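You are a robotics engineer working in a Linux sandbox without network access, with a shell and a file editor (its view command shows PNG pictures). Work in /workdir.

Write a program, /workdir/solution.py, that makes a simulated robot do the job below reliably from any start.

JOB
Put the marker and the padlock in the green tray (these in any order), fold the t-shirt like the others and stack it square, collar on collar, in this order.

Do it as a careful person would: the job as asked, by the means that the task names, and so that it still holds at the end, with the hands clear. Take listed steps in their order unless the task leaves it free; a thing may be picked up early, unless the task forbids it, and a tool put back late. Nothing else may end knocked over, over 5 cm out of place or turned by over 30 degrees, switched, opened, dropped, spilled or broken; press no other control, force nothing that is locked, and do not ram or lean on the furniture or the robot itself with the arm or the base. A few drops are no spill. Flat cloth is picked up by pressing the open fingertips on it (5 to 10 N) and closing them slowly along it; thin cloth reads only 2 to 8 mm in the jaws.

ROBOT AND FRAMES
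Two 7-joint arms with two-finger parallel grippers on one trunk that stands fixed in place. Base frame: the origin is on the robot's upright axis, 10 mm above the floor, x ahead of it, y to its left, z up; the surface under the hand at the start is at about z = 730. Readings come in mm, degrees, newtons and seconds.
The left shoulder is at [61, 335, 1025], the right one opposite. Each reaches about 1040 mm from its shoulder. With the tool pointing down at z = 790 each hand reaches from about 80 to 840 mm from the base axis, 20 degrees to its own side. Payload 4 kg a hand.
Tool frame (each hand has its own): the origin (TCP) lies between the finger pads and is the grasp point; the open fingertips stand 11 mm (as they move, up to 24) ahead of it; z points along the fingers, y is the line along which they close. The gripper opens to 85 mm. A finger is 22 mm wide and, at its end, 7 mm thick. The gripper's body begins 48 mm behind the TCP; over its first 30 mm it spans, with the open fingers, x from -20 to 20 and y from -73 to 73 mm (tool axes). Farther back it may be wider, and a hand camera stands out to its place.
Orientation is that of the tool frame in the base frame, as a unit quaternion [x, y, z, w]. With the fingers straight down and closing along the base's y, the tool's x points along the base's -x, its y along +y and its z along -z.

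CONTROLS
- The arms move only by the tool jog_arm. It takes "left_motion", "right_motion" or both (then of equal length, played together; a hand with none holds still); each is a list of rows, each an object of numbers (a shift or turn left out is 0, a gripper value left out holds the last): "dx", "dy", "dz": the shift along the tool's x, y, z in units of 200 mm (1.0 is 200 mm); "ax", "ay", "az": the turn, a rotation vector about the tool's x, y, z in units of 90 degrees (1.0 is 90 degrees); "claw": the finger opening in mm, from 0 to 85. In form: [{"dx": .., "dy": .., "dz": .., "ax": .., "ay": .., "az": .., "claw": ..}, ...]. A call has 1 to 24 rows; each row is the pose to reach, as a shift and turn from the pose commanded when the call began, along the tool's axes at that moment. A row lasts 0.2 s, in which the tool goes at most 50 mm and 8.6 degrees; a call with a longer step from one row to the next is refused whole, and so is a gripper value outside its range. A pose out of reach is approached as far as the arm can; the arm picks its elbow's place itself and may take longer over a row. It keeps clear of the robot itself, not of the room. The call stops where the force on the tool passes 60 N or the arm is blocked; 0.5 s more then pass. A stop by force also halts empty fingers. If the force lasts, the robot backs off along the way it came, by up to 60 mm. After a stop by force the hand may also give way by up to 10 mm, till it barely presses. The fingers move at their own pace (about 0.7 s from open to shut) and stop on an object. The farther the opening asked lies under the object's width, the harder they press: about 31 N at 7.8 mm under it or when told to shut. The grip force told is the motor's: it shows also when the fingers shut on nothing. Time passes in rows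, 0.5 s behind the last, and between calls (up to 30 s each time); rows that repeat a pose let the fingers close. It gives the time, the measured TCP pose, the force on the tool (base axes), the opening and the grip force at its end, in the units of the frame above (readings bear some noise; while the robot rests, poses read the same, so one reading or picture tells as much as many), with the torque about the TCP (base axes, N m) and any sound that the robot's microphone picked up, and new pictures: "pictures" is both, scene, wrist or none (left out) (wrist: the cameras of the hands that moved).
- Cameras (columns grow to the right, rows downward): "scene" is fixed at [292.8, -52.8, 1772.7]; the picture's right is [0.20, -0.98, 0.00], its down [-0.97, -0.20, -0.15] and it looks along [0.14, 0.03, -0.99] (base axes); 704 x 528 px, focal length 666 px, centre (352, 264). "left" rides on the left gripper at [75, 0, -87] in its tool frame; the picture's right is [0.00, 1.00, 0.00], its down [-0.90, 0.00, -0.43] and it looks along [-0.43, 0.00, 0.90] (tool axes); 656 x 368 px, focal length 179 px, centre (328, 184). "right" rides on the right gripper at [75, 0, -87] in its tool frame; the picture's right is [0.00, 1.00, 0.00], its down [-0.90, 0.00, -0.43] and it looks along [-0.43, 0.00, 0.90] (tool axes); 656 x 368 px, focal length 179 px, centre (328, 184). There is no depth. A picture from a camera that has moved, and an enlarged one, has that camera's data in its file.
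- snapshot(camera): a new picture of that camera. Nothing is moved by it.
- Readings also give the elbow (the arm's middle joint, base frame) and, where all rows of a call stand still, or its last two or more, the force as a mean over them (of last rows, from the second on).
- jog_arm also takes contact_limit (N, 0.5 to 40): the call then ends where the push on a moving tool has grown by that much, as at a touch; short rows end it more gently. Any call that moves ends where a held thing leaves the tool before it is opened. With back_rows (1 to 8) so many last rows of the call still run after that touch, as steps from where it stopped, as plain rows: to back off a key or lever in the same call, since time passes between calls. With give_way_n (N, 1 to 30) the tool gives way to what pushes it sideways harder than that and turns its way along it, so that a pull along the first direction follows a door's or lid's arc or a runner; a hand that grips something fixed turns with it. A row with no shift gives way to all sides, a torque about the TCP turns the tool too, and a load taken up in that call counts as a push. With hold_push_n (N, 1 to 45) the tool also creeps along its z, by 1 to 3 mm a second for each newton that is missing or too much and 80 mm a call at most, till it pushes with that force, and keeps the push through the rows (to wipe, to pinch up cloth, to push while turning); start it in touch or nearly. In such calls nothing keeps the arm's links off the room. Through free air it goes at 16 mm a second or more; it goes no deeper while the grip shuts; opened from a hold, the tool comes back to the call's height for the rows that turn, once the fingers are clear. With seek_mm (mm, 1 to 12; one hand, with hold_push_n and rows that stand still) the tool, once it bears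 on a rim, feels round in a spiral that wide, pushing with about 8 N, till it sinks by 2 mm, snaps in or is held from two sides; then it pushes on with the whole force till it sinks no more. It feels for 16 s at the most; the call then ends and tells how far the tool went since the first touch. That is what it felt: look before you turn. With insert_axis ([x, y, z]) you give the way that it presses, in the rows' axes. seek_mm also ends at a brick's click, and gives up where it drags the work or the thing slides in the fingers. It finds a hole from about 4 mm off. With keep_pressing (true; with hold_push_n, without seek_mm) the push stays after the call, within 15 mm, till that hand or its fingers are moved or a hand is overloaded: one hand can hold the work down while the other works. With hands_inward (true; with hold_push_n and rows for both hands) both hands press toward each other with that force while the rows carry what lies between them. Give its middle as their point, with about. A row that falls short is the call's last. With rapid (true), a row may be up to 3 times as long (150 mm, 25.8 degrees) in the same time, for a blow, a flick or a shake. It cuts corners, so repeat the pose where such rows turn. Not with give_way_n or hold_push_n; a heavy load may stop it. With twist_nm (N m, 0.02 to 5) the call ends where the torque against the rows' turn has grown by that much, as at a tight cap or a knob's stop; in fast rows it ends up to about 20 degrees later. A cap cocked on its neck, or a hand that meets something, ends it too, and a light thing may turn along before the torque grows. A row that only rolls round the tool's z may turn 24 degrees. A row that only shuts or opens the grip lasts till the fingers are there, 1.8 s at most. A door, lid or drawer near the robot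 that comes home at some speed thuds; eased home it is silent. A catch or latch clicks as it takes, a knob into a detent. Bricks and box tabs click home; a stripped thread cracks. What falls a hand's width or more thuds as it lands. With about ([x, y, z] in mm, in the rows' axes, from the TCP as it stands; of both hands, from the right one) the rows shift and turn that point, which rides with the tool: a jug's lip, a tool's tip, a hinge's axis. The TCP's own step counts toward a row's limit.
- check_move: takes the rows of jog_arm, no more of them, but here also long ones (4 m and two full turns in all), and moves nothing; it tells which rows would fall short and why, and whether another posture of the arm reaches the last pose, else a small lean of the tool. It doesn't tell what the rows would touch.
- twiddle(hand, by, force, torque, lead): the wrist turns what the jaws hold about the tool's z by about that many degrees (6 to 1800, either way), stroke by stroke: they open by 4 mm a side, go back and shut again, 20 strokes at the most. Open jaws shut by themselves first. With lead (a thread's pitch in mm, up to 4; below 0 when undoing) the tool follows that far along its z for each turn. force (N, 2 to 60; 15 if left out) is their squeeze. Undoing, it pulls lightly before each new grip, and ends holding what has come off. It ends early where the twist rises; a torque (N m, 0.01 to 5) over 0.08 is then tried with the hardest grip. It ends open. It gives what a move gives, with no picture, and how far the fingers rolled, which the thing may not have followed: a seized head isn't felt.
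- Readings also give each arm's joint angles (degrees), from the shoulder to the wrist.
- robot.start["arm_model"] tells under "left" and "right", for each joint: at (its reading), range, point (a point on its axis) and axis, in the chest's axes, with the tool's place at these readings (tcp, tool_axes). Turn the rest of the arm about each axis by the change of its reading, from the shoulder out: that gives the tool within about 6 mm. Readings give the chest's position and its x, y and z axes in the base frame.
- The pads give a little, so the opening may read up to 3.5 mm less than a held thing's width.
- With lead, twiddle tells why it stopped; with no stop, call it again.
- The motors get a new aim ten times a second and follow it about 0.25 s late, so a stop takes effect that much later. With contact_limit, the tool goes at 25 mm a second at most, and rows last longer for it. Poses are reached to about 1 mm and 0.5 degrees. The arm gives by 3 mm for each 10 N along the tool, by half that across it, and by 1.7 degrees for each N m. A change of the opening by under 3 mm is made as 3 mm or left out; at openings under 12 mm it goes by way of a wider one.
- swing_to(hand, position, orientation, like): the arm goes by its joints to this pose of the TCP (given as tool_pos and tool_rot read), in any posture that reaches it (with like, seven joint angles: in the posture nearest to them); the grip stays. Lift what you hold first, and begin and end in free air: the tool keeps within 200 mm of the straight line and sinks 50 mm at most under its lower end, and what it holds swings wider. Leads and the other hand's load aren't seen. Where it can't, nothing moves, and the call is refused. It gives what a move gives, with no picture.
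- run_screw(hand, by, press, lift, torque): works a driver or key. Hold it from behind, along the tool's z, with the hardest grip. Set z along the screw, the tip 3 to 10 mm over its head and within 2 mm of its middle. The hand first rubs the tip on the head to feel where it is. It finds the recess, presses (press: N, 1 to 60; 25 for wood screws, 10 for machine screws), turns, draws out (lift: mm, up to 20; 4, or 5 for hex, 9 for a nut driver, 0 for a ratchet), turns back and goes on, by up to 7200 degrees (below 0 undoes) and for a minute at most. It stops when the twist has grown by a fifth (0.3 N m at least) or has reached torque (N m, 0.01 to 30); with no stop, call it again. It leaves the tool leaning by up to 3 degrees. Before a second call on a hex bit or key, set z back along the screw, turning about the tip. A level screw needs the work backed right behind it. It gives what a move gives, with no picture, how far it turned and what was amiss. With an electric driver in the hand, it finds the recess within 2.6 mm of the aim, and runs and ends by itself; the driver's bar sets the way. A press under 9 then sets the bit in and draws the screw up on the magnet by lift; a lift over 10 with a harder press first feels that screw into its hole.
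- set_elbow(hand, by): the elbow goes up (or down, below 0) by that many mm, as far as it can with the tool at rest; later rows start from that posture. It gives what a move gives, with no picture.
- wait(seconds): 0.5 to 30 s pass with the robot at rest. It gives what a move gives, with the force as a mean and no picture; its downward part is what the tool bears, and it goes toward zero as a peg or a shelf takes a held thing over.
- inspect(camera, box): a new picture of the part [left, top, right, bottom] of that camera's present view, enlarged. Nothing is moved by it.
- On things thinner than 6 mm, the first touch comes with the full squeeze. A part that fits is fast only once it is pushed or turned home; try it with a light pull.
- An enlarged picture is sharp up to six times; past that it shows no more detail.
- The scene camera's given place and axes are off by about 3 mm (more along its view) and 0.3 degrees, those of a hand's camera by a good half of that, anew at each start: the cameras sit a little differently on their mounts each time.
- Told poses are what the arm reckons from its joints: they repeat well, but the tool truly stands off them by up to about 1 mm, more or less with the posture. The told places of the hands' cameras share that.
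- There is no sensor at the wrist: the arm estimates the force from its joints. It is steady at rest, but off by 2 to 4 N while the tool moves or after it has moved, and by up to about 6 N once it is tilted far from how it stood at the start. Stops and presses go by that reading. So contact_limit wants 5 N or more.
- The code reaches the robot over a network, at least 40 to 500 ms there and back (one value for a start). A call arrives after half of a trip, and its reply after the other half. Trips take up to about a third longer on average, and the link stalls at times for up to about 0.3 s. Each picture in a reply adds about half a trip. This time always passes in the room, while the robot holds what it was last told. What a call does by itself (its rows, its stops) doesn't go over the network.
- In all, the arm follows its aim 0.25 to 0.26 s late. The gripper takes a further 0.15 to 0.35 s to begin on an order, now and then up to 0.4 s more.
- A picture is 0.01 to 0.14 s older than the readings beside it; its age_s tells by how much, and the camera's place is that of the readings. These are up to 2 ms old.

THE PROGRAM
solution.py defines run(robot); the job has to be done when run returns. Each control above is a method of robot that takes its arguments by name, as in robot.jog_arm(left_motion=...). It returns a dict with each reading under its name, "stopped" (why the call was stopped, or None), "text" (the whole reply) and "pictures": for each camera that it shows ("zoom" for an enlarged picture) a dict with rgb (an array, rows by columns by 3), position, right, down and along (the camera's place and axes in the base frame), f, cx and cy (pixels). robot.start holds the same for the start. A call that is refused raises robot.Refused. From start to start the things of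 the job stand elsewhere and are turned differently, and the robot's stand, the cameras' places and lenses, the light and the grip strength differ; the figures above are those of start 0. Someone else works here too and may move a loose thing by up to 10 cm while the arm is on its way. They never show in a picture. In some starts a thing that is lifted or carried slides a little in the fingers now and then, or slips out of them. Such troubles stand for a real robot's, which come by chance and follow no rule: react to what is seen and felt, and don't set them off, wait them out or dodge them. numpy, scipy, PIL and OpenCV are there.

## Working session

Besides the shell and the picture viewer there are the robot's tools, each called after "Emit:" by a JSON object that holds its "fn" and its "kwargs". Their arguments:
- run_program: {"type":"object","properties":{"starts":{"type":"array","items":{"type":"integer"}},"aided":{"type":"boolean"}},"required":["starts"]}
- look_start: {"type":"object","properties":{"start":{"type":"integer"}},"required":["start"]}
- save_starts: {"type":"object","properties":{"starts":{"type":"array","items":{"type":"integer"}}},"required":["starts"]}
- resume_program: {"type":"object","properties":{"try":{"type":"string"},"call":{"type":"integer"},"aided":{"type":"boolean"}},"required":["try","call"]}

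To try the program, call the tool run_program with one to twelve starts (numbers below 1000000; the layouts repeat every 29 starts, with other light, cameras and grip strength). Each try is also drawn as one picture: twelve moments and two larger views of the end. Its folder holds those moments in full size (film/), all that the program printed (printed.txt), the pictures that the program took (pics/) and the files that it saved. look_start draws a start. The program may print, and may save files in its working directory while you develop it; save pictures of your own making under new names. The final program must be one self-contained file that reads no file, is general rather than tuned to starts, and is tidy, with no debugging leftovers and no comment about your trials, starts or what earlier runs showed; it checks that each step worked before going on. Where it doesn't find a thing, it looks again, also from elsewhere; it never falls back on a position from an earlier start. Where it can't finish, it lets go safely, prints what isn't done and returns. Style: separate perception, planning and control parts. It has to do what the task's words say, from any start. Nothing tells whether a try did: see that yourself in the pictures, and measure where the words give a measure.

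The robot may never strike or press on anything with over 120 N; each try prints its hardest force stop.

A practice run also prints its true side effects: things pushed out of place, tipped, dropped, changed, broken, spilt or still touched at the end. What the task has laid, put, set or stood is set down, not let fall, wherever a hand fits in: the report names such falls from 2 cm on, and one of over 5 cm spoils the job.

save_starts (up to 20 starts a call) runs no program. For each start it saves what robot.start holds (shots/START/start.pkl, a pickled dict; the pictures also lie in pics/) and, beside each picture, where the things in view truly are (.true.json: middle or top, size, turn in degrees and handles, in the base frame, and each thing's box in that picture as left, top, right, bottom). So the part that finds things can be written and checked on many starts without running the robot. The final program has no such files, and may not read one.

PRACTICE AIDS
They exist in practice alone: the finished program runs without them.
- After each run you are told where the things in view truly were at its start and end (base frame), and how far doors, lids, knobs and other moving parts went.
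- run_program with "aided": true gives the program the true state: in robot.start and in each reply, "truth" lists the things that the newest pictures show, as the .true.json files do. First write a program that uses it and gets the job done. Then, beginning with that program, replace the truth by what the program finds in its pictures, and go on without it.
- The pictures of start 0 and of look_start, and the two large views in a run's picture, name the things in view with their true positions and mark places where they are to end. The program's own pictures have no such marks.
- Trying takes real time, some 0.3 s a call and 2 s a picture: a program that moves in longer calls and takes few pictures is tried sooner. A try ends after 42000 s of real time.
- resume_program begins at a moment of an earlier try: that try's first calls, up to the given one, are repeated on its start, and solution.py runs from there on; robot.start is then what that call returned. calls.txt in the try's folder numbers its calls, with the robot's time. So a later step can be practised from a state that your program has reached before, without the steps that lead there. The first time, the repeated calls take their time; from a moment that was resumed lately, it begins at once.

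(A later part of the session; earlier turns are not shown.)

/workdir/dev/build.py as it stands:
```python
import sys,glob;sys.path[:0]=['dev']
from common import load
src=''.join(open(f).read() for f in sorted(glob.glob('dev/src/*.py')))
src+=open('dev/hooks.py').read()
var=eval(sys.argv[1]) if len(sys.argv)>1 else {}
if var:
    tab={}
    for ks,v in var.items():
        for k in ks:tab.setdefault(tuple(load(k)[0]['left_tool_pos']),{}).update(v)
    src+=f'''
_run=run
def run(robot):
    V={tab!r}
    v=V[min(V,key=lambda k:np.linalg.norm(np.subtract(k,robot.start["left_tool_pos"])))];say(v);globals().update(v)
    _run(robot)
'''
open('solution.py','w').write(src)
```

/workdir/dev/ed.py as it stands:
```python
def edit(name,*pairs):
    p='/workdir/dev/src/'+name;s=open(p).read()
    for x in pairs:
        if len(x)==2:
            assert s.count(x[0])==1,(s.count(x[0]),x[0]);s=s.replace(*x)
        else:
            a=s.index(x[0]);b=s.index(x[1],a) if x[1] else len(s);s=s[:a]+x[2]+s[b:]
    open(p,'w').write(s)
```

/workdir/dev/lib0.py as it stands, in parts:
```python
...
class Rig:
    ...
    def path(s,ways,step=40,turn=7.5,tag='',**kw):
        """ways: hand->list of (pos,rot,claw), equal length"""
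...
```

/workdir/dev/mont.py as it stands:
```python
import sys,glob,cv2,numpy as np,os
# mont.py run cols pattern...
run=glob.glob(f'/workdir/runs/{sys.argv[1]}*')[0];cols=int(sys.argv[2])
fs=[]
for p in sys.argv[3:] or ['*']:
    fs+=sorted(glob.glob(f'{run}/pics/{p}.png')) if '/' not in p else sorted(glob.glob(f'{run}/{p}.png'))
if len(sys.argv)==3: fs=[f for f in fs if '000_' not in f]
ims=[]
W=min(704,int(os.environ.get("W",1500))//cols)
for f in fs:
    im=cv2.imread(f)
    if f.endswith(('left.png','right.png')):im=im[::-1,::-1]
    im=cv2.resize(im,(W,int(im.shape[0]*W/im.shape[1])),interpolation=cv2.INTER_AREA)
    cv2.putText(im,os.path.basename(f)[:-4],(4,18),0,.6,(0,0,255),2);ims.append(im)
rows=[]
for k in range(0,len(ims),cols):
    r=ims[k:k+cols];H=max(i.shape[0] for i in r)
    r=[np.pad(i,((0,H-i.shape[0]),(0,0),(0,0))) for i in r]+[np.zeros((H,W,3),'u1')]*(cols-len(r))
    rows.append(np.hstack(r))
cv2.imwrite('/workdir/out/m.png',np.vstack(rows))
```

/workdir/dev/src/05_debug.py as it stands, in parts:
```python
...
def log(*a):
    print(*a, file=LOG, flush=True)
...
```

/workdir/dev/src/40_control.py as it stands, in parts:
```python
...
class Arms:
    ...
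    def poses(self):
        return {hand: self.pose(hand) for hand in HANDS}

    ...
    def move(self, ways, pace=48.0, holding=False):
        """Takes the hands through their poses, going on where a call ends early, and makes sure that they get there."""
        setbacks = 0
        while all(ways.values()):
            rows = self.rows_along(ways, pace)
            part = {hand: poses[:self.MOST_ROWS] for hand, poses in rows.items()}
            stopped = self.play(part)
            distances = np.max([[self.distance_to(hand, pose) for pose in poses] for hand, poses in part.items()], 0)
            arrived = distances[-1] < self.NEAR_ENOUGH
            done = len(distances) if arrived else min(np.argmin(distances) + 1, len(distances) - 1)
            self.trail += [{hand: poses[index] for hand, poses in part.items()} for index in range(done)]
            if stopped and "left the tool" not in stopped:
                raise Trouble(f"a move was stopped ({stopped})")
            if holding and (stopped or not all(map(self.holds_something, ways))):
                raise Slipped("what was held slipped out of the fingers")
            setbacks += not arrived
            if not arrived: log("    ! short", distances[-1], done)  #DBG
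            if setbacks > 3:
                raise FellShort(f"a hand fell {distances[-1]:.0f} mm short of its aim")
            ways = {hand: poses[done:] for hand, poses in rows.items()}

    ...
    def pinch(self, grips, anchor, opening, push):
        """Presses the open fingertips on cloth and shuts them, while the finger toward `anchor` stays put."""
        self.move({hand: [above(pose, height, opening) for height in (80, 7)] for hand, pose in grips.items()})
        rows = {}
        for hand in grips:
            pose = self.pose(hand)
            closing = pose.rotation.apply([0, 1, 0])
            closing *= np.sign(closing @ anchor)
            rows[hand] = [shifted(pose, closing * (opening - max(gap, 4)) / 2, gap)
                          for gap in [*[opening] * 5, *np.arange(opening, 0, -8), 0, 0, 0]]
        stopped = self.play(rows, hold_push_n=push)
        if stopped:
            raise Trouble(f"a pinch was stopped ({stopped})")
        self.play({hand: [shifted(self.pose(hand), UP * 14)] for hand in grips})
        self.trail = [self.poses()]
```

```bash
cd /workdir && python - <<'E'
import sys;sys.path[:0]=['dev']
from ed import edit
edit('40_control.py',
('self.trail += [{hand: poses[index] for hand, poses in part.items()} for index in range(done)]','self.trail += [self.poses() | {hand: poses[index] for hand, poses in part.items()} for index in range(done)]'),
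('''        rows = {}
        for hand in grips:''','''        rows, self.trail = {}, []
        for hand in grips:'''))
E
python dev/build.py "{(4,):dict(HOOK='h_wall',SETUP=[(0,0,-98,0)],PUSH=(0,-16)),(5,):dict(HOOK='h_wall',SETUP=[(1,0,-86,0)],PUSH=(0,-15)),(6,):dict(HOOK='h_wall',SETUP=[(0,0,0,20)],PUSH=None), (20,25):dict(INSET=(68,60)),(21,2):dict(SKEW=-5)}" && python -c "import solution"
```

```text
(no output)
```

Emit:
{"fn": "run_program", "kwargs": {"starts": [4,5,6,2,3,7,10,12,20,21,25,23], "aided": true}}

```text
start 4: the program ran to its end; ended at 156 s after 67 calls; force stops 0; side effects: none; picture: runs/015_start4/film.png
truly, at the start (base frame, mm): marker middle [391.0, 90.0, 754.0], turned 2.0 degrees; finds top [548.0, 136.0, 749.0], turned -92.0 degrees; padlock middle [430.0, 198.0, 753.0], turned 48.0 degrees; blue t-shirt middle [667.0, -259.0, 747.0], its own corners (two of the hem, then the upper outer ends) [[290.0, -493.0, 747.0], [310.0, 4.0, 747.0], [864.0, 95.0, 746.0], [834.0, -629.0, 746.0]], the middle of its top edge [980.0, -273.0, 746.0], 100% lying open; green tray middle [548.0, 136.0, 760.0], turned -92.0 degrees
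truly, at the end (base frame, mm): marker middle [580.0, 141.0, 758.0], turned -90.0 degrees; finds top [555.0, 136.0, 749.0], turned -92.0 degrees; padlock middle [538.0, 95.0, 757.0], turned -2.0 degrees; blue t-shirt middle [667.0, -259.0, 747.0], its own corners (two of the hem, then the upper outer ends) [[290.0, -493.0, 747.0], [310.0, 4.0, 747.0], [864.0, 95.0, 746.0], [834.0, -629.0, 746.0]], the middle of its top edge [980.0, -273.0, 746.0], 100% lying open; green tray middle [555.0, 136.0, 760.0], turned -92.0 degrees; folded blue t-shirt middle [444.0, -691.0, 774.0], turned -93.0 degrees
{'HOOK': 'h_wall', 'SETUP': [(0, 0, -98, 0)], 'PUSH': (0, -16)}
set up
nudge [28. -1.  0.]

start 5: the program ran to its end; ended at 166 s after 85 calls; force stops 0; side effects: none; picture: runs/015_start5/film.png
truly, at the start (base frame, mm): marker middle [364.0, 292.0, 743.0], turned -151.0 degrees; finds top [514.0, 214.0, 738.0], turned -90.0 degrees; padlock middle [398.0, 140.0, 742.0], turned -86.0 degrees; blue t-shirt middle [651.0, -175.0, 736.0], its own corners (two of the hem, then the upper outer ends) [[285.0, -426.0, 736.0], [282.0, 71.0, 736.0], [831.0, 188.0, 735.0], [836.0, -536.0, 735.0]], the middle of its top edge [964.0, -173.0, 735.0], 100% lying open; green tray middle [514.0, 214.0, 749.0], turned -90.0 degrees
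truly, at the end (base frame, mm): marker middle [553.0, 225.0, 747.0], turned 92.0 degrees; finds top [526.0, 214.0, 738.0], turned -90.0 degrees; padlock middle [511.0, 171.0, 746.0], turned 180.0 degrees; blue t-shirt middle [651.0, -175.0, 736.0], its own corners (two of the hem, then the upper outer ends) [[285.0, -426.0, 736.0], [282.0, 71.0, 736.0], [831.0, 188.0, 735.0], [836.0, -536.0, 735.0]], the middle of its top edge [964.0, -173.0, 735.0], 100% lying open; green tray middle [526.0, 214.0, 749.0], turned -90.0 degrees; folded blue t-shirt middle [457.0, -612.0, 763.0], turned -86.0 degrees; folded blue t-shirt middle [472.0, -603.0, 743.0], turned -88.0 degrees
{'HOOK': 'h_wall', 'SETUP': [(1, 0, -86, 0)], 'PUSH': (0, -15)}
set up
Trying again: the padlock is no longer where it was.
nudge [26.  0.  0.]
Trying again: the padlock is no longer where it was.

start 6: the program ran to its end; ended at 121 s after 63 calls; force stops 0; side effects: none; picture: runs/015_start6/film.png
truly, at the start (base frame, mm): marker middle [335.0, 127.0, 750.0], turned -10.0 degrees; finds top [522.0, 230.0, 745.0], turned -85.0 degrees; padlock middle [356.0, 250.0, 749.0], turned 133.0 degrees; blue t-shirt middle [688.0, -148.0, 743.0], its own corners (two of the hem, then the upper outer ends) [[341.0, -426.0, 743.0], [302.0, 70.0, 743.0], [841.0, 227.0, 742.0], [898.0, -495.0, 742.0]], the middle of its top edge [1000.0, -124.0, 742.0], 100% lying open; green tray middle [522.0, 230.0, 756.0], turned -85.0 degrees
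truly, at the end (base frame, mm): marker middle [492.0, 216.0, 755.0], turned -86.0 degrees; finds top [522.0, 230.0, 745.0], turned -85.0 degrees; padlock middle [521.0, 232.0, 753.0], turned 25.0 degrees; blue t-shirt middle [688.0, -148.0, 743.0], its own corners (two of the hem, then the upper outer ends) [[341.0, -426.0, 743.0], [302.0, 70.0, 743.0], [841.0, 227.0, 742.0], [898.0, -495.0, 742.0]], the middle of its top edge [1000.0, -124.0, 742.0], 100% lying open; green tray middle [522.0, 230.0, 756.0], turned -85.0 degrees; folded blue t-shirt middle [516.0, -598.0, 770.0], turned -85.0 degrees; folded blue t-shirt middle [533.0, -592.0, 750.0], turned -87.0 degrees
{'HOOK': 'h_wall', 'SETUP': [(0, 0, 0, 20)], 'PUSH': None}
set up
Trying again: the padlock is no longer where it was.
Trying again: the padlock is no longer where it was.

start 2: the program ran to its end; ended at 212 s after 103 calls; force stops 0; side effects: none; picture: runs/015_start2/film.png
truly, at the start (base frame, mm): marker middle [364.0, -14.0, 743.0], turned 15.0 degrees; finds top [543.0, 91.0, 738.0], turned -84.0 degrees; padlock middle [404.0, 234.0, 742.0], turned 116.0 degrees; blue t-shirt middle [717.0, -283.0, 736.0], its own corners (two of the hem, then the upper outer ends) [[377.0, -568.0, 736.0], [326.0, -73.0, 736.0], [861.0, 96.0, 735.0], [935.0, -625.0, 735.0]], the middle of its top edge [1028.0, -251.0, 735.0], 100% lying open; green tray middle [543.0, 91.0, 749.0], turned -84.0 degrees
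truly, at the end (base frame, mm): marker middle [520.0, 73.0, 747.0], turned -85.0 degrees; finds top [543.0, 91.0, 738.0], turned -84.0 degrees; padlock middle [553.0, 131.0, 746.0], turned 5.0 degrees; blue t-shirt middle [554.0, -754.0, 787.0], its own corners (two of the hem, then the upper outer ends) [[700.0, -655.0, 779.0], [717.0, -797.0, 779.0], [650.0, -741.0, 782.0], [620.0, -740.0, 780.0]], the middle of its top edge [723.0, -743.0, 775.0], 28% lying open; folded blue t-shirt middle [565.0, -747.0, 763.0], turned -85.0 degrees; folded blue t-shirt middle [582.0, -752.0, 743.0], turned -87.0 degrees; green tray middle [543.0, 91.0, 749.0], turned -84.0 degrees
{'SKEW': -5}
pinch [3.5, 3.5] [15. 14.]
want 136 crease 125 134
pinch [3.5, 2.9] [16. 19.]
flap edge -86.58913209918398
strip 693 x 267 hem -34 -306 shoulder -24 -286
pinch [6.4, 6.4] [13. 11.]
stacked [ 1. -1.  8.] 1.5 350 291

start 3: the program ran to its end; ended at 118 s after 58 calls; force stops 0; side effects: none; picture: runs/015_start3/film.png
truly, at the start (base frame, mm): marker middle [382.0, 4.0, 751.0], turned 7.0 degrees; finds top [581.0, 47.0, 745.0], turned -97.0 degrees; padlock middle [512.0, 231.0, 749.0], turned 52.0 degrees; blue t-shirt middle [668.0, -356.0, 743.0], its own corners (two of the hem, then the upper outer ends) [[273.0, -559.0, 743.0], [333.0, -65.0, 743.0], [892.0, -19.0, 743.0], [805.0, -738.0, 742.0]], the middle of its top edge [978.0, -394.0, 743.0], 100% lying open; green tray middle [581.0, 47.0, 756.0], turned -97.0 degrees
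truly, at the end (base frame, mm): marker middle [553.0, 38.0, 755.0], turned -97.0 degrees; finds top [581.0, 47.0, 745.0], turned -97.0 degrees; padlock middle [599.0, 88.0, 753.0], turned -7.0 degrees; blue t-shirt middle [664.0, -382.0, 747.0], its own corners (two of the hem, then the upper outer ends) [[275.0, -558.0, 743.0], [341.0, -141.0, 743.0], [846.0, -261.0, 761.0], [806.0, -734.0, 742.0]], the middle of its top edge [978.0, -390.0, 743.0], 83% lying open; green tray middle [581.0, 47.0, 756.0], turned -97.0 degrees
{'INSET': (68, 60)}
pinch [5.2, 4.0] [16. 17.]
Trying again: what was held slipped out of the fingers.
Not done: folding and stacking the t-shirt (a hand fell 178 mm short of its aim).

start 7: the program ran to its end; ended at 237 s after 102 calls; force stops 0; side effects: none; picture: runs/015_start7/film.png
truly, at the start (base frame, mm): marker middle [364.0, 250.0, 750.0], turned 7.0 degrees; finds top [531.0, 302.0, 745.0], turned -86.0 degrees; padlock middle [400.0, 337.0, 749.0], turned 138.0 degrees; blue t-shirt middle [691.0, -78.0, 743.0], its own corners (two of the hem, then the upper outer ends) [[341.0, -350.0, 743.0], [308.0, 146.0, 743.0], [849.0, 295.0, 742.0], [897.0, -427.0, 742.0]], the middle of its top edge [1004.0, -57.0, 742.0], 100% lying open; green tray middle [531.0, 302.0, 756.0], turned -86.0 degrees
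truly, at the end (base frame, mm): marker middle [508.0, 287.0, 754.0], turned -86.0 degrees; finds top [531.0, 302.0, 745.0], turned -86.0 degrees; padlock middle [543.0, 343.0, 753.0], turned -177.0 degrees; blue t-shirt middle [510.0, -528.0, 794.0], its own corners (two of the hem, then the upper outer ends) [[632.0, -501.0, 787.0], [653.0, -569.0, 794.0], [605.0, -568.0, 798.0], [590.0, -501.0, 795.0]], the middle of its top edge [686.0, -524.0, 782.0], 28% lying open; folded blue t-shirt middle [517.0, -520.0, 770.0], turned -87.0 degrees; folded blue t-shirt middle [534.0, -516.0, 750.0], turned -89.0 degrees; green tray middle [531.0, 302.0, 756.0], turned -86.0 degrees
{'SKEW': -5}
pinch [4.4, 3.7] [15. 15.]
Trying again: what was held slipped out of the fingers.
pinch [3.7, 3.7] [16. 15.]
want 136 crease 137 130
pinch [3.2, 2.8] [16. 19.]
flap edge -93.22579074885834
strip 689 x 270 hem -26 -297 shoulder -31 -300
pinch [7.6, 6.4] [14. 11.]
stacked [ 7. -7.  8.] -1.9 359 286

start 10: the program ran to its end; ended at 153 s after 62 calls; force stops 0; side effects: none; picture: runs/015_start10/film.png
truly, at the start (base frame, mm): marker middle [359.0, 257.0, 742.0], turned 29.0 degrees; finds top [536.0, 299.0, 736.0], turned -89.0 degrees; padlock middle [346.0, 422.0, 740.0], turned -177.0 degrees; blue t-shirt middle [680.0, -88.0, 734.0], its own corners (two of the hem, then the upper outer ends) [[319.0, -345.0, 734.0], [308.0, 152.0, 734.0], [854.0, 278.0, 734.0], [871.0, -446.0, 734.0]], the middle of its top edge [993.0, -81.0, 734.0], 100% lying open; green tray middle [536.0, 299.0, 747.0], turned -89.0 degrees
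truly, at the end (base frame, mm): marker middle [511.0, 284.0, 746.0], turned -89.0 degrees; finds top [536.0, 299.0, 736.0], turned -89.0 degrees; padlock middle [549.0, 336.0, 744.0], turned -179.0 degrees; blue t-shirt middle [684.0, -124.0, 738.0], its own corners (two of the hem, then the upper outer ends) [[322.0, -339.0, 734.0], [375.0, -114.0, 748.0], [883.0, -27.0, 759.0], [870.0, -441.0, 733.0]], the middle of its top edge [993.0, -76.0, 734.0], 78% lying open; folded blue t-shirt middle [488.0, -527.0, 762.0], turned -87.0 degrees; folded blue t-shirt middle [505.0, -521.0, 741.0], turned -90.0 degrees; green tray middle [536.0, 299.0, 747.0], turned -89.0 degrees
{'SKEW': -5}
pinch [4.8, 3.6] [12. 18.]
Trying again: what was held slipped out of the fingers.
pinch [4.4, 4.4] [14. 20.]
want 135 crease 164 185
Not done: folding and stacking the t-shirt (the t-shirt's left side is not folded in).

start 12: the program ran to its end; ended at 145 s after 70 calls; force stops 0; side effects: none; picture: runs/015_start12/film.png
truly, at the start (base frame, mm): marker middle [387.0, 86.0, 741.0], turned -10.0 degrees; finds top [530.0, 196.0, 736.0], turned -86.0 degrees; padlock middle [394.0, 204.0, 740.0], turned 47.0 degrees; blue t-shirt middle [692.0, -183.0, 734.0], its own corners (two of the hem, then the upper outer ends) [[342.0, -457.0, 734.0], [308.0, 40.0, 734.0], [849.0, 190.0, 733.0], [898.0, -532.0, 733.0]], the middle of its top edge [1004.0, -162.0, 734.0], 100% lying open; green tray middle [530.0, 196.0, 747.0], turned -86.0 degrees
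truly, at the end (base frame, mm): marker middle [508.0, 181.0, 745.0], turned -86.0 degrees; finds top [530.0, 196.0, 736.0], turned -86.0 degrees; padlock middle [543.0, 241.0, 744.0], turned 4.0 degrees; blue t-shirt middle [693.0, -225.0, 738.0], its own corners (two of the hem, then the upper outer ends) [[343.0, -455.0, 734.0], [347.0, -145.0, 744.0], [857.0, -159.0, 762.0], [898.0, -531.0, 733.0]], the middle of its top edge [1003.0, -160.0, 734.0], 77% lying open; green tray middle [530.0, 196.0, 747.0], turned -86.0 degrees; folded blue t-shirt middle [520.0, -630.0, 761.0], turned -85.0 degrees
{'INSET': (68, 60)}
pinch [4.8, 3.6] [10. 15.]
Trying again: what was held slipped out of the fingers.
pinch [5.5, 5.2] [13. 15.]
want 136 crease 172 190
Not done: folding and stacking the t-shirt (the t-shirt's left side is not folded in).

start 20: the program ran to its end; ended at 157 s after 71 calls; force stops 0; side effects: none; picture: runs/015_start20/film.png
truly, at the start (base frame, mm): marker middle [336.0, 228.0, 740.0], turned -22.0 degrees; finds top [488.0, 278.0, 735.0], turned -92.0 degrees; padlock middle [347.0, 387.0, 739.0], turned -110.0 degrees; blue t-shirt middle [607.0, -117.0, 733.0], its own corners (two of the hem, then the upper outer ends) [[230.0, -351.0, 732.0], [250.0, 146.0, 732.0], [804.0, 237.0, 732.0], [774.0, -487.0, 732.0]], the middle of its top edge [920.0, -130.0, 732.0], 100% lying open; green tray middle [488.0, 278.0, 746.0], turned -92.0 degrees
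truly, at the end (base frame, mm): marker middle [463.0, 268.0, 745.0], turned -92.0 degrees; finds top [488.0, 278.0, 735.0], turned -92.0 degrees; padlock middle [503.0, 319.0, 743.0], turned 177.0 degrees; blue t-shirt middle [605.0, -137.0, 738.0], its own corners (two of the hem, then the upper outer ends) [[240.0, -340.0, 732.0], [277.0, -23.0, 751.0], [773.0, 42.0, 772.0], [776.0, -470.0, 732.0]], the middle of its top edge [915.0, -111.0, 732.0], 78% lying open; folded blue t-shirt middle [386.0, -549.0, 760.0], turned -91.0 degrees; folded blue t-shirt middle [404.0, -544.0, 740.0], turned -93.0 degrees; green tray middle [488.0, 278.0, 746.0], turned -92.0 degrees
{'INSET': (68, 60)}
pinch [5.1, 3.5] [14.  8.]
Trying again: what was held slipped out of the fingers.
pinch [4.3, 5.1] [14. 11.]
Trying again: what was held slipped out of the fingers.
pinch [3.5, 3.9] [17. 13.]
want 136 crease 160 208
Not done: folding and stacking the t-shirt (the t-shirt's left side is not folded in).

start 21: the program ran to its end; ended at 141 s after 62 calls; force stops 0; side effects: none; picture: runs/015_start21/film.png
truly, at the start (base frame, mm): marker middle [278.0, 177.0, 741.0], turned 10.0 degrees; finds top [469.0, 234.0, 736.0], turned -91.0 degrees; padlock middle [280.0, 377.0, 740.0], turned 170.0 degrees; blue t-shirt middle [595.0, -159.0, 734.0], its own corners (two of the hem, then the upper outer ends) [[221.0, -399.0, 733.0], [233.0, 99.0, 733.0], [785.0, 199.0, 733.0], [768.0, -525.0, 733.0]], the middle of its top edge [908.0, -166.0, 733.0], 100% lying open; green tray middle [469.0, 234.0, 747.0], turned -91.0 degrees
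truly, at the end (base frame, mm): marker middle [452.0, 223.0, 745.0], turned -91.0 degrees; finds top [469.0, 234.0, 736.0], turned -91.0 degrees; padlock middle [485.0, 275.0, 744.0], turned 178.0 degrees; blue t-shirt middle [593.0, -203.0, 738.0], its own corners (two of the hem, then the upper outer ends) [[222.0, -396.0, 733.0], [249.0, -56.0, 733.0], [779.0, -161.0, 758.0], [768.0, -522.0, 733.0]], the middle of its top edge [905.0, -162.0, 733.0], 76% lying open; folded blue t-shirt middle [383.0, -588.0, 761.0], turned -90.0 degrees; green tray middle [469.0, 234.0, 747.0], turned -91.0 degrees; folded blue t-shirt middle [400.0, -583.0, 741.0], turned -93.0 degrees
{'SKEW': -5}
pinch [4.7, 4.0] [13. 10.]
Trying again: what was held slipped out of the fingers.
pinch [4.3, 5.0] [14. 11.]
want 136 crease 151 195
Not done: folding and stacking the t-shirt (the t-shirt's left side is not folded in).

start 25: the program ran to its end; ended at 198 s after 92 calls; force stops 0; side effects: none; picture: runs/015_start25/film.png
truly, at the start (base frame, mm): marker middle [520.0, 277.0, 757.0], turned 140.0 degrees; finds top [624.0, 110.0, 752.0], turned -95.0 degrees; padlock middle [477.0, 64.0, 756.0], turned -129.0 degrees; blue t-shirt middle [722.0, -291.0, 750.0], its own corners (two of the hem, then the upper outer ends) [[333.0, -504.0, 749.0], [380.0, -9.0, 749.0], [937.0, 52.0, 749.0], [869.0, -669.0, 749.0]], the middle of its top edge [1034.0, -321.0, 749.0], 100% lying open; green tray middle [624.0, 110.0, 763.0], turned -95.0 degrees
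truly, at the end (base frame, mm): marker middle [601.0, 124.0, 761.0], turned 85.0 degrees; finds top [624.0, 110.0, 752.0], turned -95.0 degrees; padlock middle [634.0, 68.0, 760.0], turned 174.0 degrees; blue t-shirt middle [733.0, -151.0, 780.0], its own corners (two of the hem, then the upper outer ends) [[722.0, -130.0, 750.0], [723.0, -189.0, 749.0], [784.0, -129.0, 753.0], [700.0, -161.0, 751.0]], the middle of its top edge [745.0, -160.0, 749.0], 13% lying open; folded blue t-shirt middle [487.0, -705.0, 777.0], turned -91.0 degrees; folded blue t-shirt middle [502.0, -700.0, 757.0], turned -93.0 degrees; green tray middle [624.0, 110.0, 763.0], turned -95.0 degrees
{'INSET': (68, 60)}
pinch [4.0, 4.0] [11. 16.]
want 136 crease 138 134
pinch [4.0, 2.8] [11. 20.]
flap edge -81.73683229896871
strip 690 x 273 hem -14 -286 shoulder -12 -287
pinch [9.2, 9.2] [8. 8.]
Not done: folding and stacking the t-shirt (a move was stopped (stopped in row 2 (left hand): the arm was blocked; the commanded pose is now the measured one)).

start 23: the program ran to its end; ended at 187 s after 92 calls; force stops 0; side effects: none; picture: runs/015_start23/film.png
truly, at the start (base frame, mm): marker middle [306.0, 391.0, 753.0], turned 48.0 degrees; finds top [519.0, 281.0, 748.0], turned -86.0 degrees; padlock middle [400.0, 233.0, 752.0], turned -106.0 degrees; blue t-shirt middle [679.0, -99.0, 746.0], its own corners (two of the hem, then the upper outer ends) [[328.0, -371.0, 745.0], [296.0, 125.0, 745.0], [838.0, 274.0, 745.0], [884.0, -449.0, 745.0]], the middle of its top edge [991.0, -79.0, 745.0], 100% lying open; green tray middle [519.0, 281.0, 759.0], turned -86.0 degrees
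truly, at the end (base frame, mm): marker middle [544.0, 297.0, 757.0], turned 95.0 degrees; finds top [519.0, 281.0, 748.0], turned -86.0 degrees; padlock middle [509.0, 243.0, 756.0], turned -175.0 degrees; blue t-shirt middle [682.0, -133.0, 750.0], its own corners (two of the hem, then the upper outer ends) [[333.0, -366.0, 745.0], [335.0, -43.0, 767.0], [829.0, -62.0, 761.0], [884.0, -441.0, 745.0]], the middle of its top edge [991.0, -71.0, 745.0], 79% lying open; folded blue t-shirt middle [509.0, -543.0, 773.0], turned -84.0 degrees; folded blue t-shirt middle [524.0, -535.0, 753.0], turned -86.0 degrees; green tray middle [519.0, 281.0, 759.0], turned -86.0 degrees
{'SKEW': -5}
Trying again: the padlock is no longer where it was.
pinch [3.9, 3.6] [10. 15.]
Trying again: what was held slipped out of the fingers.
pinch [4.7, 3.9] [11. 15.]
Trying again: what was held slipped out of the fingers.
pinch [3.6, 5.7] [13. 10.]
Trying again: what was held slipped out of the fingers.
pinch [4.7, 4.4] [11. 11.]
want 136 crease 183 189
Not done: folding and stacking the t-shirt (the t-shirt's left side is not folded in).
```

```bash
cd /workdir && cat > dev/lg.sh <<'E'
#!/bin/bash
# lg.sh run from to
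awk -v a=$2 -v b=$3 '/^[0-9]+ /{n=$1} n>=a&&n<=b' /workdir/runs/$1/log.txt | grep -v " look<\|! taken\|    ! stopped" | sed 's/stopped in row \([0-9]*\) (\([a-z]*\) hand): the \([a-z]* [a-z]* [a-z]*\)[^[]* \([lr]\)\[/STOP\1 \2 \3 \4[/; s/ wall [0-9]*//; s/\. / /g; s/\.\]/]/g; s/  */ /g' | cut -c1-${4:-200}
E
chmod +x dev/lg.sh; dev/lg.sh 015_start21 43 50; dev/lg.sh 015_start3 43 58; dev/lg.sh 015_start25 76 92; grep -c "left the tool" runs/015*/log.txt; grep -h "finger_force" -r runs/00*/printed.txt | head -5
```

```text
shirt [ 229 -148 732] -1.5 697 495 [526 377]
45 move<pinch<take_cloth<fold_left_side<per 11 t=103.4 l[267 75 739] F[-0 0 1] w40.7 q[ 42 35 -12 129 23 18 -73] r[756 181 745] F[-0 2 -1] w40.0 q[ 32 77 -23 31 32 47 -18]
46 pinch<take_cloth<fold_left_side<persist< 13 t=106.8 l[267 58 734] F[1 2 7] w4.7 q[ 44 37 -12 126 22 20 -74] r[774 171 738] F[-1 1 8] w4.3 q[ 31 79 -24 27 31 48 -15]
47 pinch<take_cloth<fold_left_side<persist< 1 t=107.8 l[266 58 745] F[-0 -0 -0] w4.7 q[ 43 35 -13 126 22 22 -73] r[773 170 743] F[ 0 -0 -1] w4.0 q[ 32 79 -24 26 31 50 -15]
pinch [4.7, 4.0] [13 10]
48 move<fold_left_side<persist<fold_and_sta 9 t=111.2 l[265 -9 805] F[-1 1 0] w4.7 q[ 46 31 -18 113 16 38 -72] r[767 -9 913] F[ 0 0 -1] w3.6 q[ 22 61 -20 31 25 73 -26]
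Trying again: what was held slipped out of the fingers.
49 move<travel<view<view_length<<lambda><pe 7 t=114.2 l[ 373 -31 1073] F[-1 -1 1] w85.0 q[ 37 24 -20 68 8 89 -55] r[ 705 -101 1073] F[-0 0 -1] w85.3 q[ 16 49 -23 26 21 94 -25]
shirt [ 303 -311 738] -7.1 705 497 [530 383]
45 move<pinch<take_cloth<fold_left_side<per 11 t=95.6 l[365 -95 745] F[-1 0 1] w40.3 q[ 53 47 -2 90 3 42 -50] r[864 -32 752] F[-1 -1 0] w40.3 q[ 16 75 -15 32 14 47 2]
46 pinch<take_cloth<fold_left_side<persist< 13 t=98.8 l[ 364 -113 743] F[-2 2 7] w5.2 q[ 54 49 -2 87 3 44 -50] r[877 -44 748] F[-3 1 7] w4.4 q[ 15 77 -15 28 14 48 4]
47 pinch<take_cloth<fold_left_side<persist< 1 t=100.4 l[ 362 -112 753] F[-1 -0 -1] w5.2 q[ 54 48 -2 87 3 45 -50] r[874 -47 754] F[ 0 0 -2] w4.0 q[ 15 76 -15 28 14 49 4]
pinch [5.2, 4.0] [16 17]
48 move<fold_left_side<persist<fold_and_sta 9 t=103.6 l[ 354 -176 808] F[-1 0 -0] w5.2 q[ 57 46 -4 78 1 51 -52] r[ 854 -223 918] F[0 0 0] w4.0 q[ 6 61 -10 29 11 69 -9]
Trying again: what was held slipped out of the fingers.
49 move<travel<view<view_length<<lambda><pe 6 t=106.3 l[ 432 -213 1077] F[-1 0 -0] w84.8 q[ 58 46 1 28 3 97 -56] r[ 756 -317 1077] F[ 0 0 -1] w84.8 q[ -1 47 -10 28 9 91 -4]
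shirt [ 303 -341 738] -9.5 700 414 [ 59 218]
52 move<pinch<take_cloth<fold_left_side<per 12 t=109.2 l[ 375 -176 872] F[-12 7 7] w40.3 q[ 59 42 -1 73 4 60 -54] r[ 485 -214 884] F[12 -8 -7] w39.7 q[ 1 26 -18 102 9 50 -7]
 ! short 178.48348549038357 7
53 move<pinch<take_cloth<fold_left_side<per 5 t=110.1 l[ 374 -177 872] F[-13 8 7] w40.3 q[ 59 42 -1 73 4 60 -54] r[ 485 -214 884] F[13 -8 -7] w39.7 q[ 1 26 -18 102 9 50 -7]
 ! short 178.1742431616289 1
54 move<pinch<take_cloth<fold_left_side<per 5 t=111.6 l[ 371 -175 859] F[-14 5 7] w40.3 q[ 67 45 16 71 -11 63 -44] r[ 486 -213 884] F[13 -5 -8] w39.7 q[ 2 26 -18 102 9 50 -8]
 ! short 178.37593183661556 1
55 move<pinch<take_cloth<fold_left_side<per 5 t=112.4 l[ 371 -175 858] F[-14 6 9] w40.3 q[ 67 45 16 72 -11 63 -44] r[ 485 -213 884] F[13 -4 -9] w39.7 q[ 2 26 -18 102 10 51 -9]
 ! short 177.97746599459373 1
Not done: folding and stacking the t-shirt (a hand fell 178 mm short of its aim).
56 move<travel<stand_back<tidy_up 8 t=114.7 l[ 390 117 1083] F[ 1 0 -0] w85.3 q[ 47 14 20 81 -5 90 -26]
 ! short 20.21114060254356 7
57 move<travel<stand_back<tidy_up 1 t=115.6 l[ 370 120 1080] F[-1 1 -1] w85.3 q[ 50 8 19 87 -2 85 -31]
58 move<travel<stand_back<tidy_up 7 t=117.6 r[ 368 -400 1079] F[ 2 1 -1] w85.3 q[-21 0 -7 96 -0 84 13]
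76 move<stack<<lambda><persist<fold_and_sta 16 t=160.4 l[ 742 -93 1162] F[1 2 1] w9.2 q[ 14 48 -26 29 -6 68 64] r[ 726 -228 1154] F[-2 0 -1] w6.8 q[ 11 36 6 36 -4 86 -103]
77 move<retrace<persist<fold_and_stack 17 t=164.8 l[736 -95 778] F[ 3 -1 19] w8.8 q[ 21 86 -25 2 -2 83 74] r[ 723 -230 773] F[-6 -1 23] w6.8 q[ 10 63 4 48 -5 69 -101]
 ! short 21.886359505471493 15
78 move<retrace<persist<fold_and_stack 2 t=167.2 STOP2 left arm was blocked l[739 -95 784] F[-1 3 7] w8.8 q[ 21 85 -23 3 -4 82 75] r[ 726 -230 778] F[-3 -1 8] w6.8 q[ 10 63 4 47 -5 69 -101]
 ! stops so far: 1
Not done: folding and stacking the t-shirt (a move was stopped (stopped in row 2 (left hand): the arm was blocked; the commanded pose is now the measured one)).
79 move<rise<stand_back<tidy_up 2 t=168.8 l[736 -94 816] F[ 2 2 -2] w8.8 q[ 21 83 -22 2 -4 85 73]
 ! stops so far: 1
 ! short 32.472710532760004 1
80 move<rise<stand_back<tidy_up 1 t=169.8 l[736 -94 838] F[ 1 1 -2] w8.8 q[ 21 81 -22 3 -5 86 73]
 ! stops so far: 1
81 move<travel<stand_back<tidy_up 13 t=174.7 l[ 370 118 1080] F[ 1 -0 -1] w85.2 q[ 35 9 0 86 -0 85 -34]
 ! stops so far: 1
82 touch_down<stand_back<tidy_up 23 t=176.2 STOP5 right force on the r[ 727 -230 778] F[-1 -1 7] w6.8 q[ 10 62 5 48 -5 69 -101]
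 ! stops so far: 1
83 set_opening<let_go<stand_back<tidy_up 4 t=178.0 r[ 727 -230 778] F[ 0 -0 5] w19.6 q[ 10 63 4 47 -5 70 -101]
 ! stops so far: 1
84 move<rise<let_go<stand_back<tidy_up 2 t=179.0 r[ 725 -230 845] F[ 0 0 -1] w19.6 q[ 10 59 5 42 -5 79 -101]
 ! stops so far: 1
85 move<rise<stand_back<tidy_up 1 t=180.6 r[ 725 -230 849] F[-1 -0 -1] w19.6 q[ 10 59 5 41 -5 79 -101]
 ! stops so far: 1
86 move<travel<stand_back<tidy_up 12 t=183.6 r[ 368 -398 1079] F[-0 0 -0] w85.2 q[-20 0 -8 96 0 84 13]
 ! stops so far: 1
87 move<slide_pile<tidy_up 15 t=187.2 r[ 503 -334 752] F[-1 0 -0] w64.4 q[ -2 40 -2 106 2 34 -94]
 ! stops so far: 1
88 move<slide_pile<tidy_up 19 t=191.6 r[ 496 -552 754] F[-1 2 2] w64.4 q[-30 44 -4 97 4 40 -68]
 ! stops so far: 1
89 move<slide_pile<tidy_up 4 t=193.0 r[ 499 -532 884] F[-0 -0 -0] w64.4 q[-28 31 -5 92 4 57 -70]
 ! stops so far: 1
90 move<travel<stand_back<tidy_up 12 t=196.2 r[ 371 -401 1080] F[-0 -1 -0] w85.2 q[-36 2 -23 94 1 84 13]
 ! stops so far: 1
91 move<travel<view<final_views<tidy_up 7 t=198.2 r[ 453 -700 1125] F[-1 -0 -0] w85.2 q[-48 36 -14 38 8 107 38]
 ! stops so far: 1
runs/015_start10/log.txt:0
runs/015_start12/log.txt:0
runs/015_start2/log.txt:2
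runs/015_start20/log.txt:0
runs/015_start21/log.txt:0
runs/015_start23/log.txt:0
runs/015_start25/log.txt:0
runs/015_start3/log.txt:0
runs/015_start4/log.txt:0
runs/015_start5/log.txt:0
runs/015_start6/log.txt:0
runs/015_start7/log.txt:0
left_finger_force: 0.1
right_finger_force: 26.2
left_finger_force: 0.1
right_finger_force: 26.2
left_finger_force: 0.0
```

```bash
cd /workdir && for s in 5 6 23; do echo == $s; grep -n -B5 "no longer" runs/015_start$s/log.txt | grep -v taken | cut -c1-130; ls runs/015_start$s/pics | grep left.png | tr '\n' ' '; grep -c "look<" runs/015_start$s/log.txt; done; ls dev/t*.py; cat dev/t4.py
```

```text
== 5
61-padlock [206. 182. 732.] 272.0 0.523615300655365
62-39 move<travel<view<close_in<move_to_tray<p 4 t=75.0 wall 69  l[206. 199. 818.] F[-1.  0.  0.] w85.3 q[ 37.  13.  -5. 142.   3.
63-40 look<view<close_in<move_to_tray<put_thin  t=75.0 wall 70 
65:Trying again: the padlock is no longer where it was.
--
78-49 look<view<find_things<put_things_in_tray  t=93.9 wall 87 
80-50 move<travel<view<close_in<move_to_tray<p 14 t=98.5 wall 91  l[213. 179. 818.] F[-1. -0.  2.] w85.3 q[ 52.  12.  10. 142.  -5
81-51 look<view<close_in<move_to_tray<put_thin  t=98.5 wall 91 
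83:Trying again: the padlock is no longer where it was.
000_left.png 006_left.png 009_left.png 013_left.png 021_left.png 023_left.png 026_left.png 043_left.png 046_left.png 049_left.png 051_left.png 054_left.png 056_left.png 063_left.png 065_left.png 068_left.png 070_left.png 084_left.png 086_left.png 088_left.png 091_left.png 093_left.png 105_left.png 27
== 6
71-padlock [321. 296. 740.] 252.0 0.6584492921829224
72-46 move<travel<view<close_in<move_to_tray<p 23 t=91.3 wall 87  l[323. 307. 826.] F[-1.  0. -0.] w84.7 q[ -33.   93. -127.  134.
73-47 look<view<close_in<move_to_tray<put_thin  t=91.3 wall 87 
75:Trying again: the padlock is no longer where it was.
--
94-padlock [206. 310. 740.] 12.0 0.629822850227356
95-58 move<travel<view<close_in<move_to_tray<p 11 t=113.4 wall 106  l[191. 306. 825.] F[-1. -0. -1.] w84.7 q[  9.  14.  -2. 142.  
96-59 look<view<close_in<move_to_tray<put_thin  t=113.4 wall 107 
98:Trying again: the padlock is no longer where it was.
000_left.png 006_left.png 009_left.png 012_left.png 020_left.png 023_left.png 025_left.png 038_left.png 041_left.png 054_left.png 057_left.png 060_left.png 067_left.png 069_left.png 071_left.png 074_left.png 076_left.png 21
== 23
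45-padlock [146. 425. 746.] 76.0 0.5535534024238586
46-26 move<travel<view<close_in<move_to_tray<p 3 t=48.0 wall 43  l[142. 410. 830.] F[-1. -0.  0.] w85.3 q[-31.  14.  17. 143.  -4.
47-27 look<view<close_in<move_to_tray<put_thin  t=48.0 wall 44 
49:Trying again: the padlock is no longer where it was.
000_left.png 006_left.png 009_left.png 013_left.png 021_left.png 024_left.png 031_left.png 034_left.png 037_left.png 039_left.png 053_left.png 055_left.png 069_left.png 072_left.png 083_left.png 092_left.png 103_left.png 114_left.png 27
dev/t1.py
dev/t2.py
dev/t3.py
dev/t4.py
import sys;sys.path.insert(0,'dev')
from common import *
from per import *
SH={'left':np.array([60,330,1025.]),'right':np.array([60,-330,1025.])}
def lean(h,p):
    d=p-SH[h]
    for a in range(90):
        z=np.r_[unit(d[:2])*np.sin(np.radians(a)),-np.cos(np.radians(a))]
        if np.linalg.norm(d-333.5*z)<712:break
    return '%4.0f/%2d/%3.0f'%(np.linalg.norm(d),a,bearing(d))
L=[]
for s in range(29):
    d,T=load(s);o,u,v=shirt_frame(T);z=T['green tray']['foot_top_z'][0];F=Frame([*o,z],bearing(u))
    L.append((o[1],f"{s:2d} {o[0]:4.0f} {o[1]:5.0f} {F.yaw:5.1f} z{z:.0f} cuff {lean('right',F(522,343))} sh {lean('right',F(640,130))} top {lean('right',F(640,300,285))} pileNL {lean('left',F(10,-350,50))} pileFL {lean('left',F(380,-350,400))} tray {F.local(T['green tray']['centre'])[:2].round()} {nearest_angle(T['green tray']['yaw']+90-F.yaw,0,180):.0f}"))
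for _,l in sorted(L):print(l)
print(d['arm_model']['left']['range'])
```

```bash
cd /workdir && dev/lg.sh 015_start6 36 62 130; dev/lg.sh 015_start23 16 30 130; python dev/mont.py 015_start6 2 '054_left' '057_left' '069_left' '071_left' && cp out/m.png out/a.png; python dev/mont.py 015_start23 2 021_left 024_left 031_left 034_left; python -c "
import cv2,numpy as np
cv2.imwrite('out/m.png',np.vstack([cv2.imread('out/a.png'),cv2.imread('out/m.png')]))"
```

```text
36 set_opening<pick_up<move_to_tray<put_thi 4 t=68.5 l[334 127 743] F[ 1 -0 -0] w18.8 q[ 33 34 -5 126 8 20 -37]
37 move<pick_up<move_to_tray<put_things_in_ 2 t=69.4 l[333 127 786] F[ 1 1 -0] w18.8 q[ 32 28 -7 125 7 28 -35]
38 move<set_down<move_to_tray<put_things_in 12 t=72.4 l[500 218 775] F[ 1 1 -0] w18.8 q[ -4 42 -29 103 28 42 46]
39 touch_down<set_down<move_to_tray<put_thi 22 t=74.8 STOP9 left force on the l[500 218 762] F[0 1 0] w18.8 q[ -4 44 -28 103 29 41
40 set_opening<let_go<set_down<move_to_tray 4 t=76.8 l[500 217 764] F[ 0 -0 -1] w31.6 q[ -4 43 -28 103 29 41 45]
41 move<rise<let_go<set_down<move_to_tray<p 2 t=77.9 l[500 217 834] F[ 0 -0 -0] w31.6 q[ -7 37 -32 100 24 51 49]
42 move<travel<view<find_things<put_things_ 11 t=80.6 l[ 402 261 1080] F[ 1 1 -2] w84.7 q[ -7 6 -20 90 2 84 -13]
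44 move<travel<view<close_in<move_to_tray<p 14 t=85.4 l[227 191 825] F[ 1 1 -0] w84.7 q[ 10 13 -34 142 16 29 50]
padlock [321 296 740] 252.0 0.6584492921829224
46 move<travel<view<close_in<move_to_tray<p 23 t=91.3 l[323 307 826] F[-1 0 -0] w84.7 q[ -33 93 -127 134 65 118 176]
Trying again: the padlock is no longer where it was.
48 move<travel<view<find_things<put_things_ 10 t=92.5 l[323 305 828] F[-0 1 -0] w84.7 q[ -32 92 -126 134 64 117 175]
 ! short 268.7571226952165 1
49 move<travel<view<find_things<put_things_ 10 t=93.2 l[322 304 830] F[ 0 1 -0] w84.7 q[ -32 92 -127 134 64 117 176]
 ! short 266.6626114268927 1
50 move<travel<view<find_things<put_things_ 10 t=94.0 l[322 304 831] F[ 0 1 -1] w84.7 q[ -32 92 -127 134 64 117 175]
 ! short 265.68664696456017 1
51 move<travel<view<find_things<put_things_ 10 t=94.7 l[322 303 833] F[ 0 0 -1] w84.7 q[ -32 91 -127 134 64 117 176]
 ! short 264.3375325275352 1
52 swing<travel<view<find_things<put_things t=105.0 l[ 403 261 1080] F[ 0 -0 -1] w84.7 q[ -4 6 -17 90 2 85 -13]
54 move<travel<view<close_in<move_to_tray<p 9 t=108.5 l[232 192 826] F[ 2 2 -0] w84.7 q[ 18 12 -25 142 12 27 16]
padlock [151 252 740] 284.0 0.5509140491485596
56 move<travel<view<close_in<move_to_tray<p 3 t=110.3 l[147 267 826] F[-1 -0 -0] w84.7 q[ 12 19 -27 142 9 44 28]
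padlock [206 310 740] 12.0 0.629822850227356
58 move<travel<view<close_in<move_to_tray<p 11 t=113.4 l[191 306 825] F[-1 -0 -1] w84.7 q[ 9 14 -2 142 1 40 -24]
Trying again: the padlock is no longer where it was.
60 move<travel<view<find_things<put_things_ 7 t=115.8 l[ 403 260 1079] F[-0 1 -1] w84.7 q[ 9 6 -3 90 0 85 -12]
62 move<travel<stand_back<tidy_up 3 t=118.3 l[ 370 120 1080] F[-0 1 -0] w84.7 q[ 24 9 -12 86 2 85 -36]
16 move<travel<view<find_things<put_things_ 9 t=31.1 l[ 399 310 1084] F[-1 1 -0] w85.3 q[25 3 23 92 -1 85 -1]
18 move<travel<view<close_in<move_to_tray<p 10 t=36.1 l[229 216 830] F[-0 0 -1] w85.3 q[ 40 9 7 143 -2 30 -104]
padlock [150 360 746] 276.0 0.5914137959480286
20 move<travel<view<close_in<move_to_tray<p 5 t=39.4 l[169 333 830] F[0 0 0] w85.3 q[-47 16 -42 144 8 41 -91]
 ! short 47.89942204284657 4
21 move<travel<view<close_in<move_to_tray<p 2 t=40.3 l[170 333 831] F[0 0 0] w85.3 q[-47 16 -42 144 8 41 -92]
 ! short 48.101263369051395 1
22 move<travel<view<close_in<move_to_tray<p 2 t=41.2 l[170 333 831] F[0 0 0] w85.3 q[-47 16 -42 144 8 41 -92]
 ! short 48.10107242883379 1
23 move<travel<view<close_in<move_to_tray<p 2 t=42.1 l[170 333 831] F[0 0 0] w85.3 q[-47 16 -42 144 8 41 -92]
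 ! short 48.191124866992396 1
24 swing<travel<view<close_in<move_to_tray< t=46.0 l[149 376 830] F[-2 2 1] w85.3 q[ -7 17 25 143 -7 45 -57]
padlock [146 425 746] 76.0 0.5535534024238586
26 move<travel<view<close_in<move_to_tray<p 3 t=48.0 l[142 410 830] F[-1 -0 0] w85.3 q[-31 14 17 143 -4 43 -24]
Trying again: the padlock is no longer where it was.
28 move<travel<view<find_things<put_things_ 10 t=51.6 l[ 399 312 1085] F[-1 1 -1] w85.3 q[-3 4 -6 91 0 86 -3]
30 move<travel<view<close_in<move_to_tray<p 7 t=56.0 l[309 390 830] F[-0 0 -1] w85.3 q[-11 13 4 136 -2 31 -32]
```

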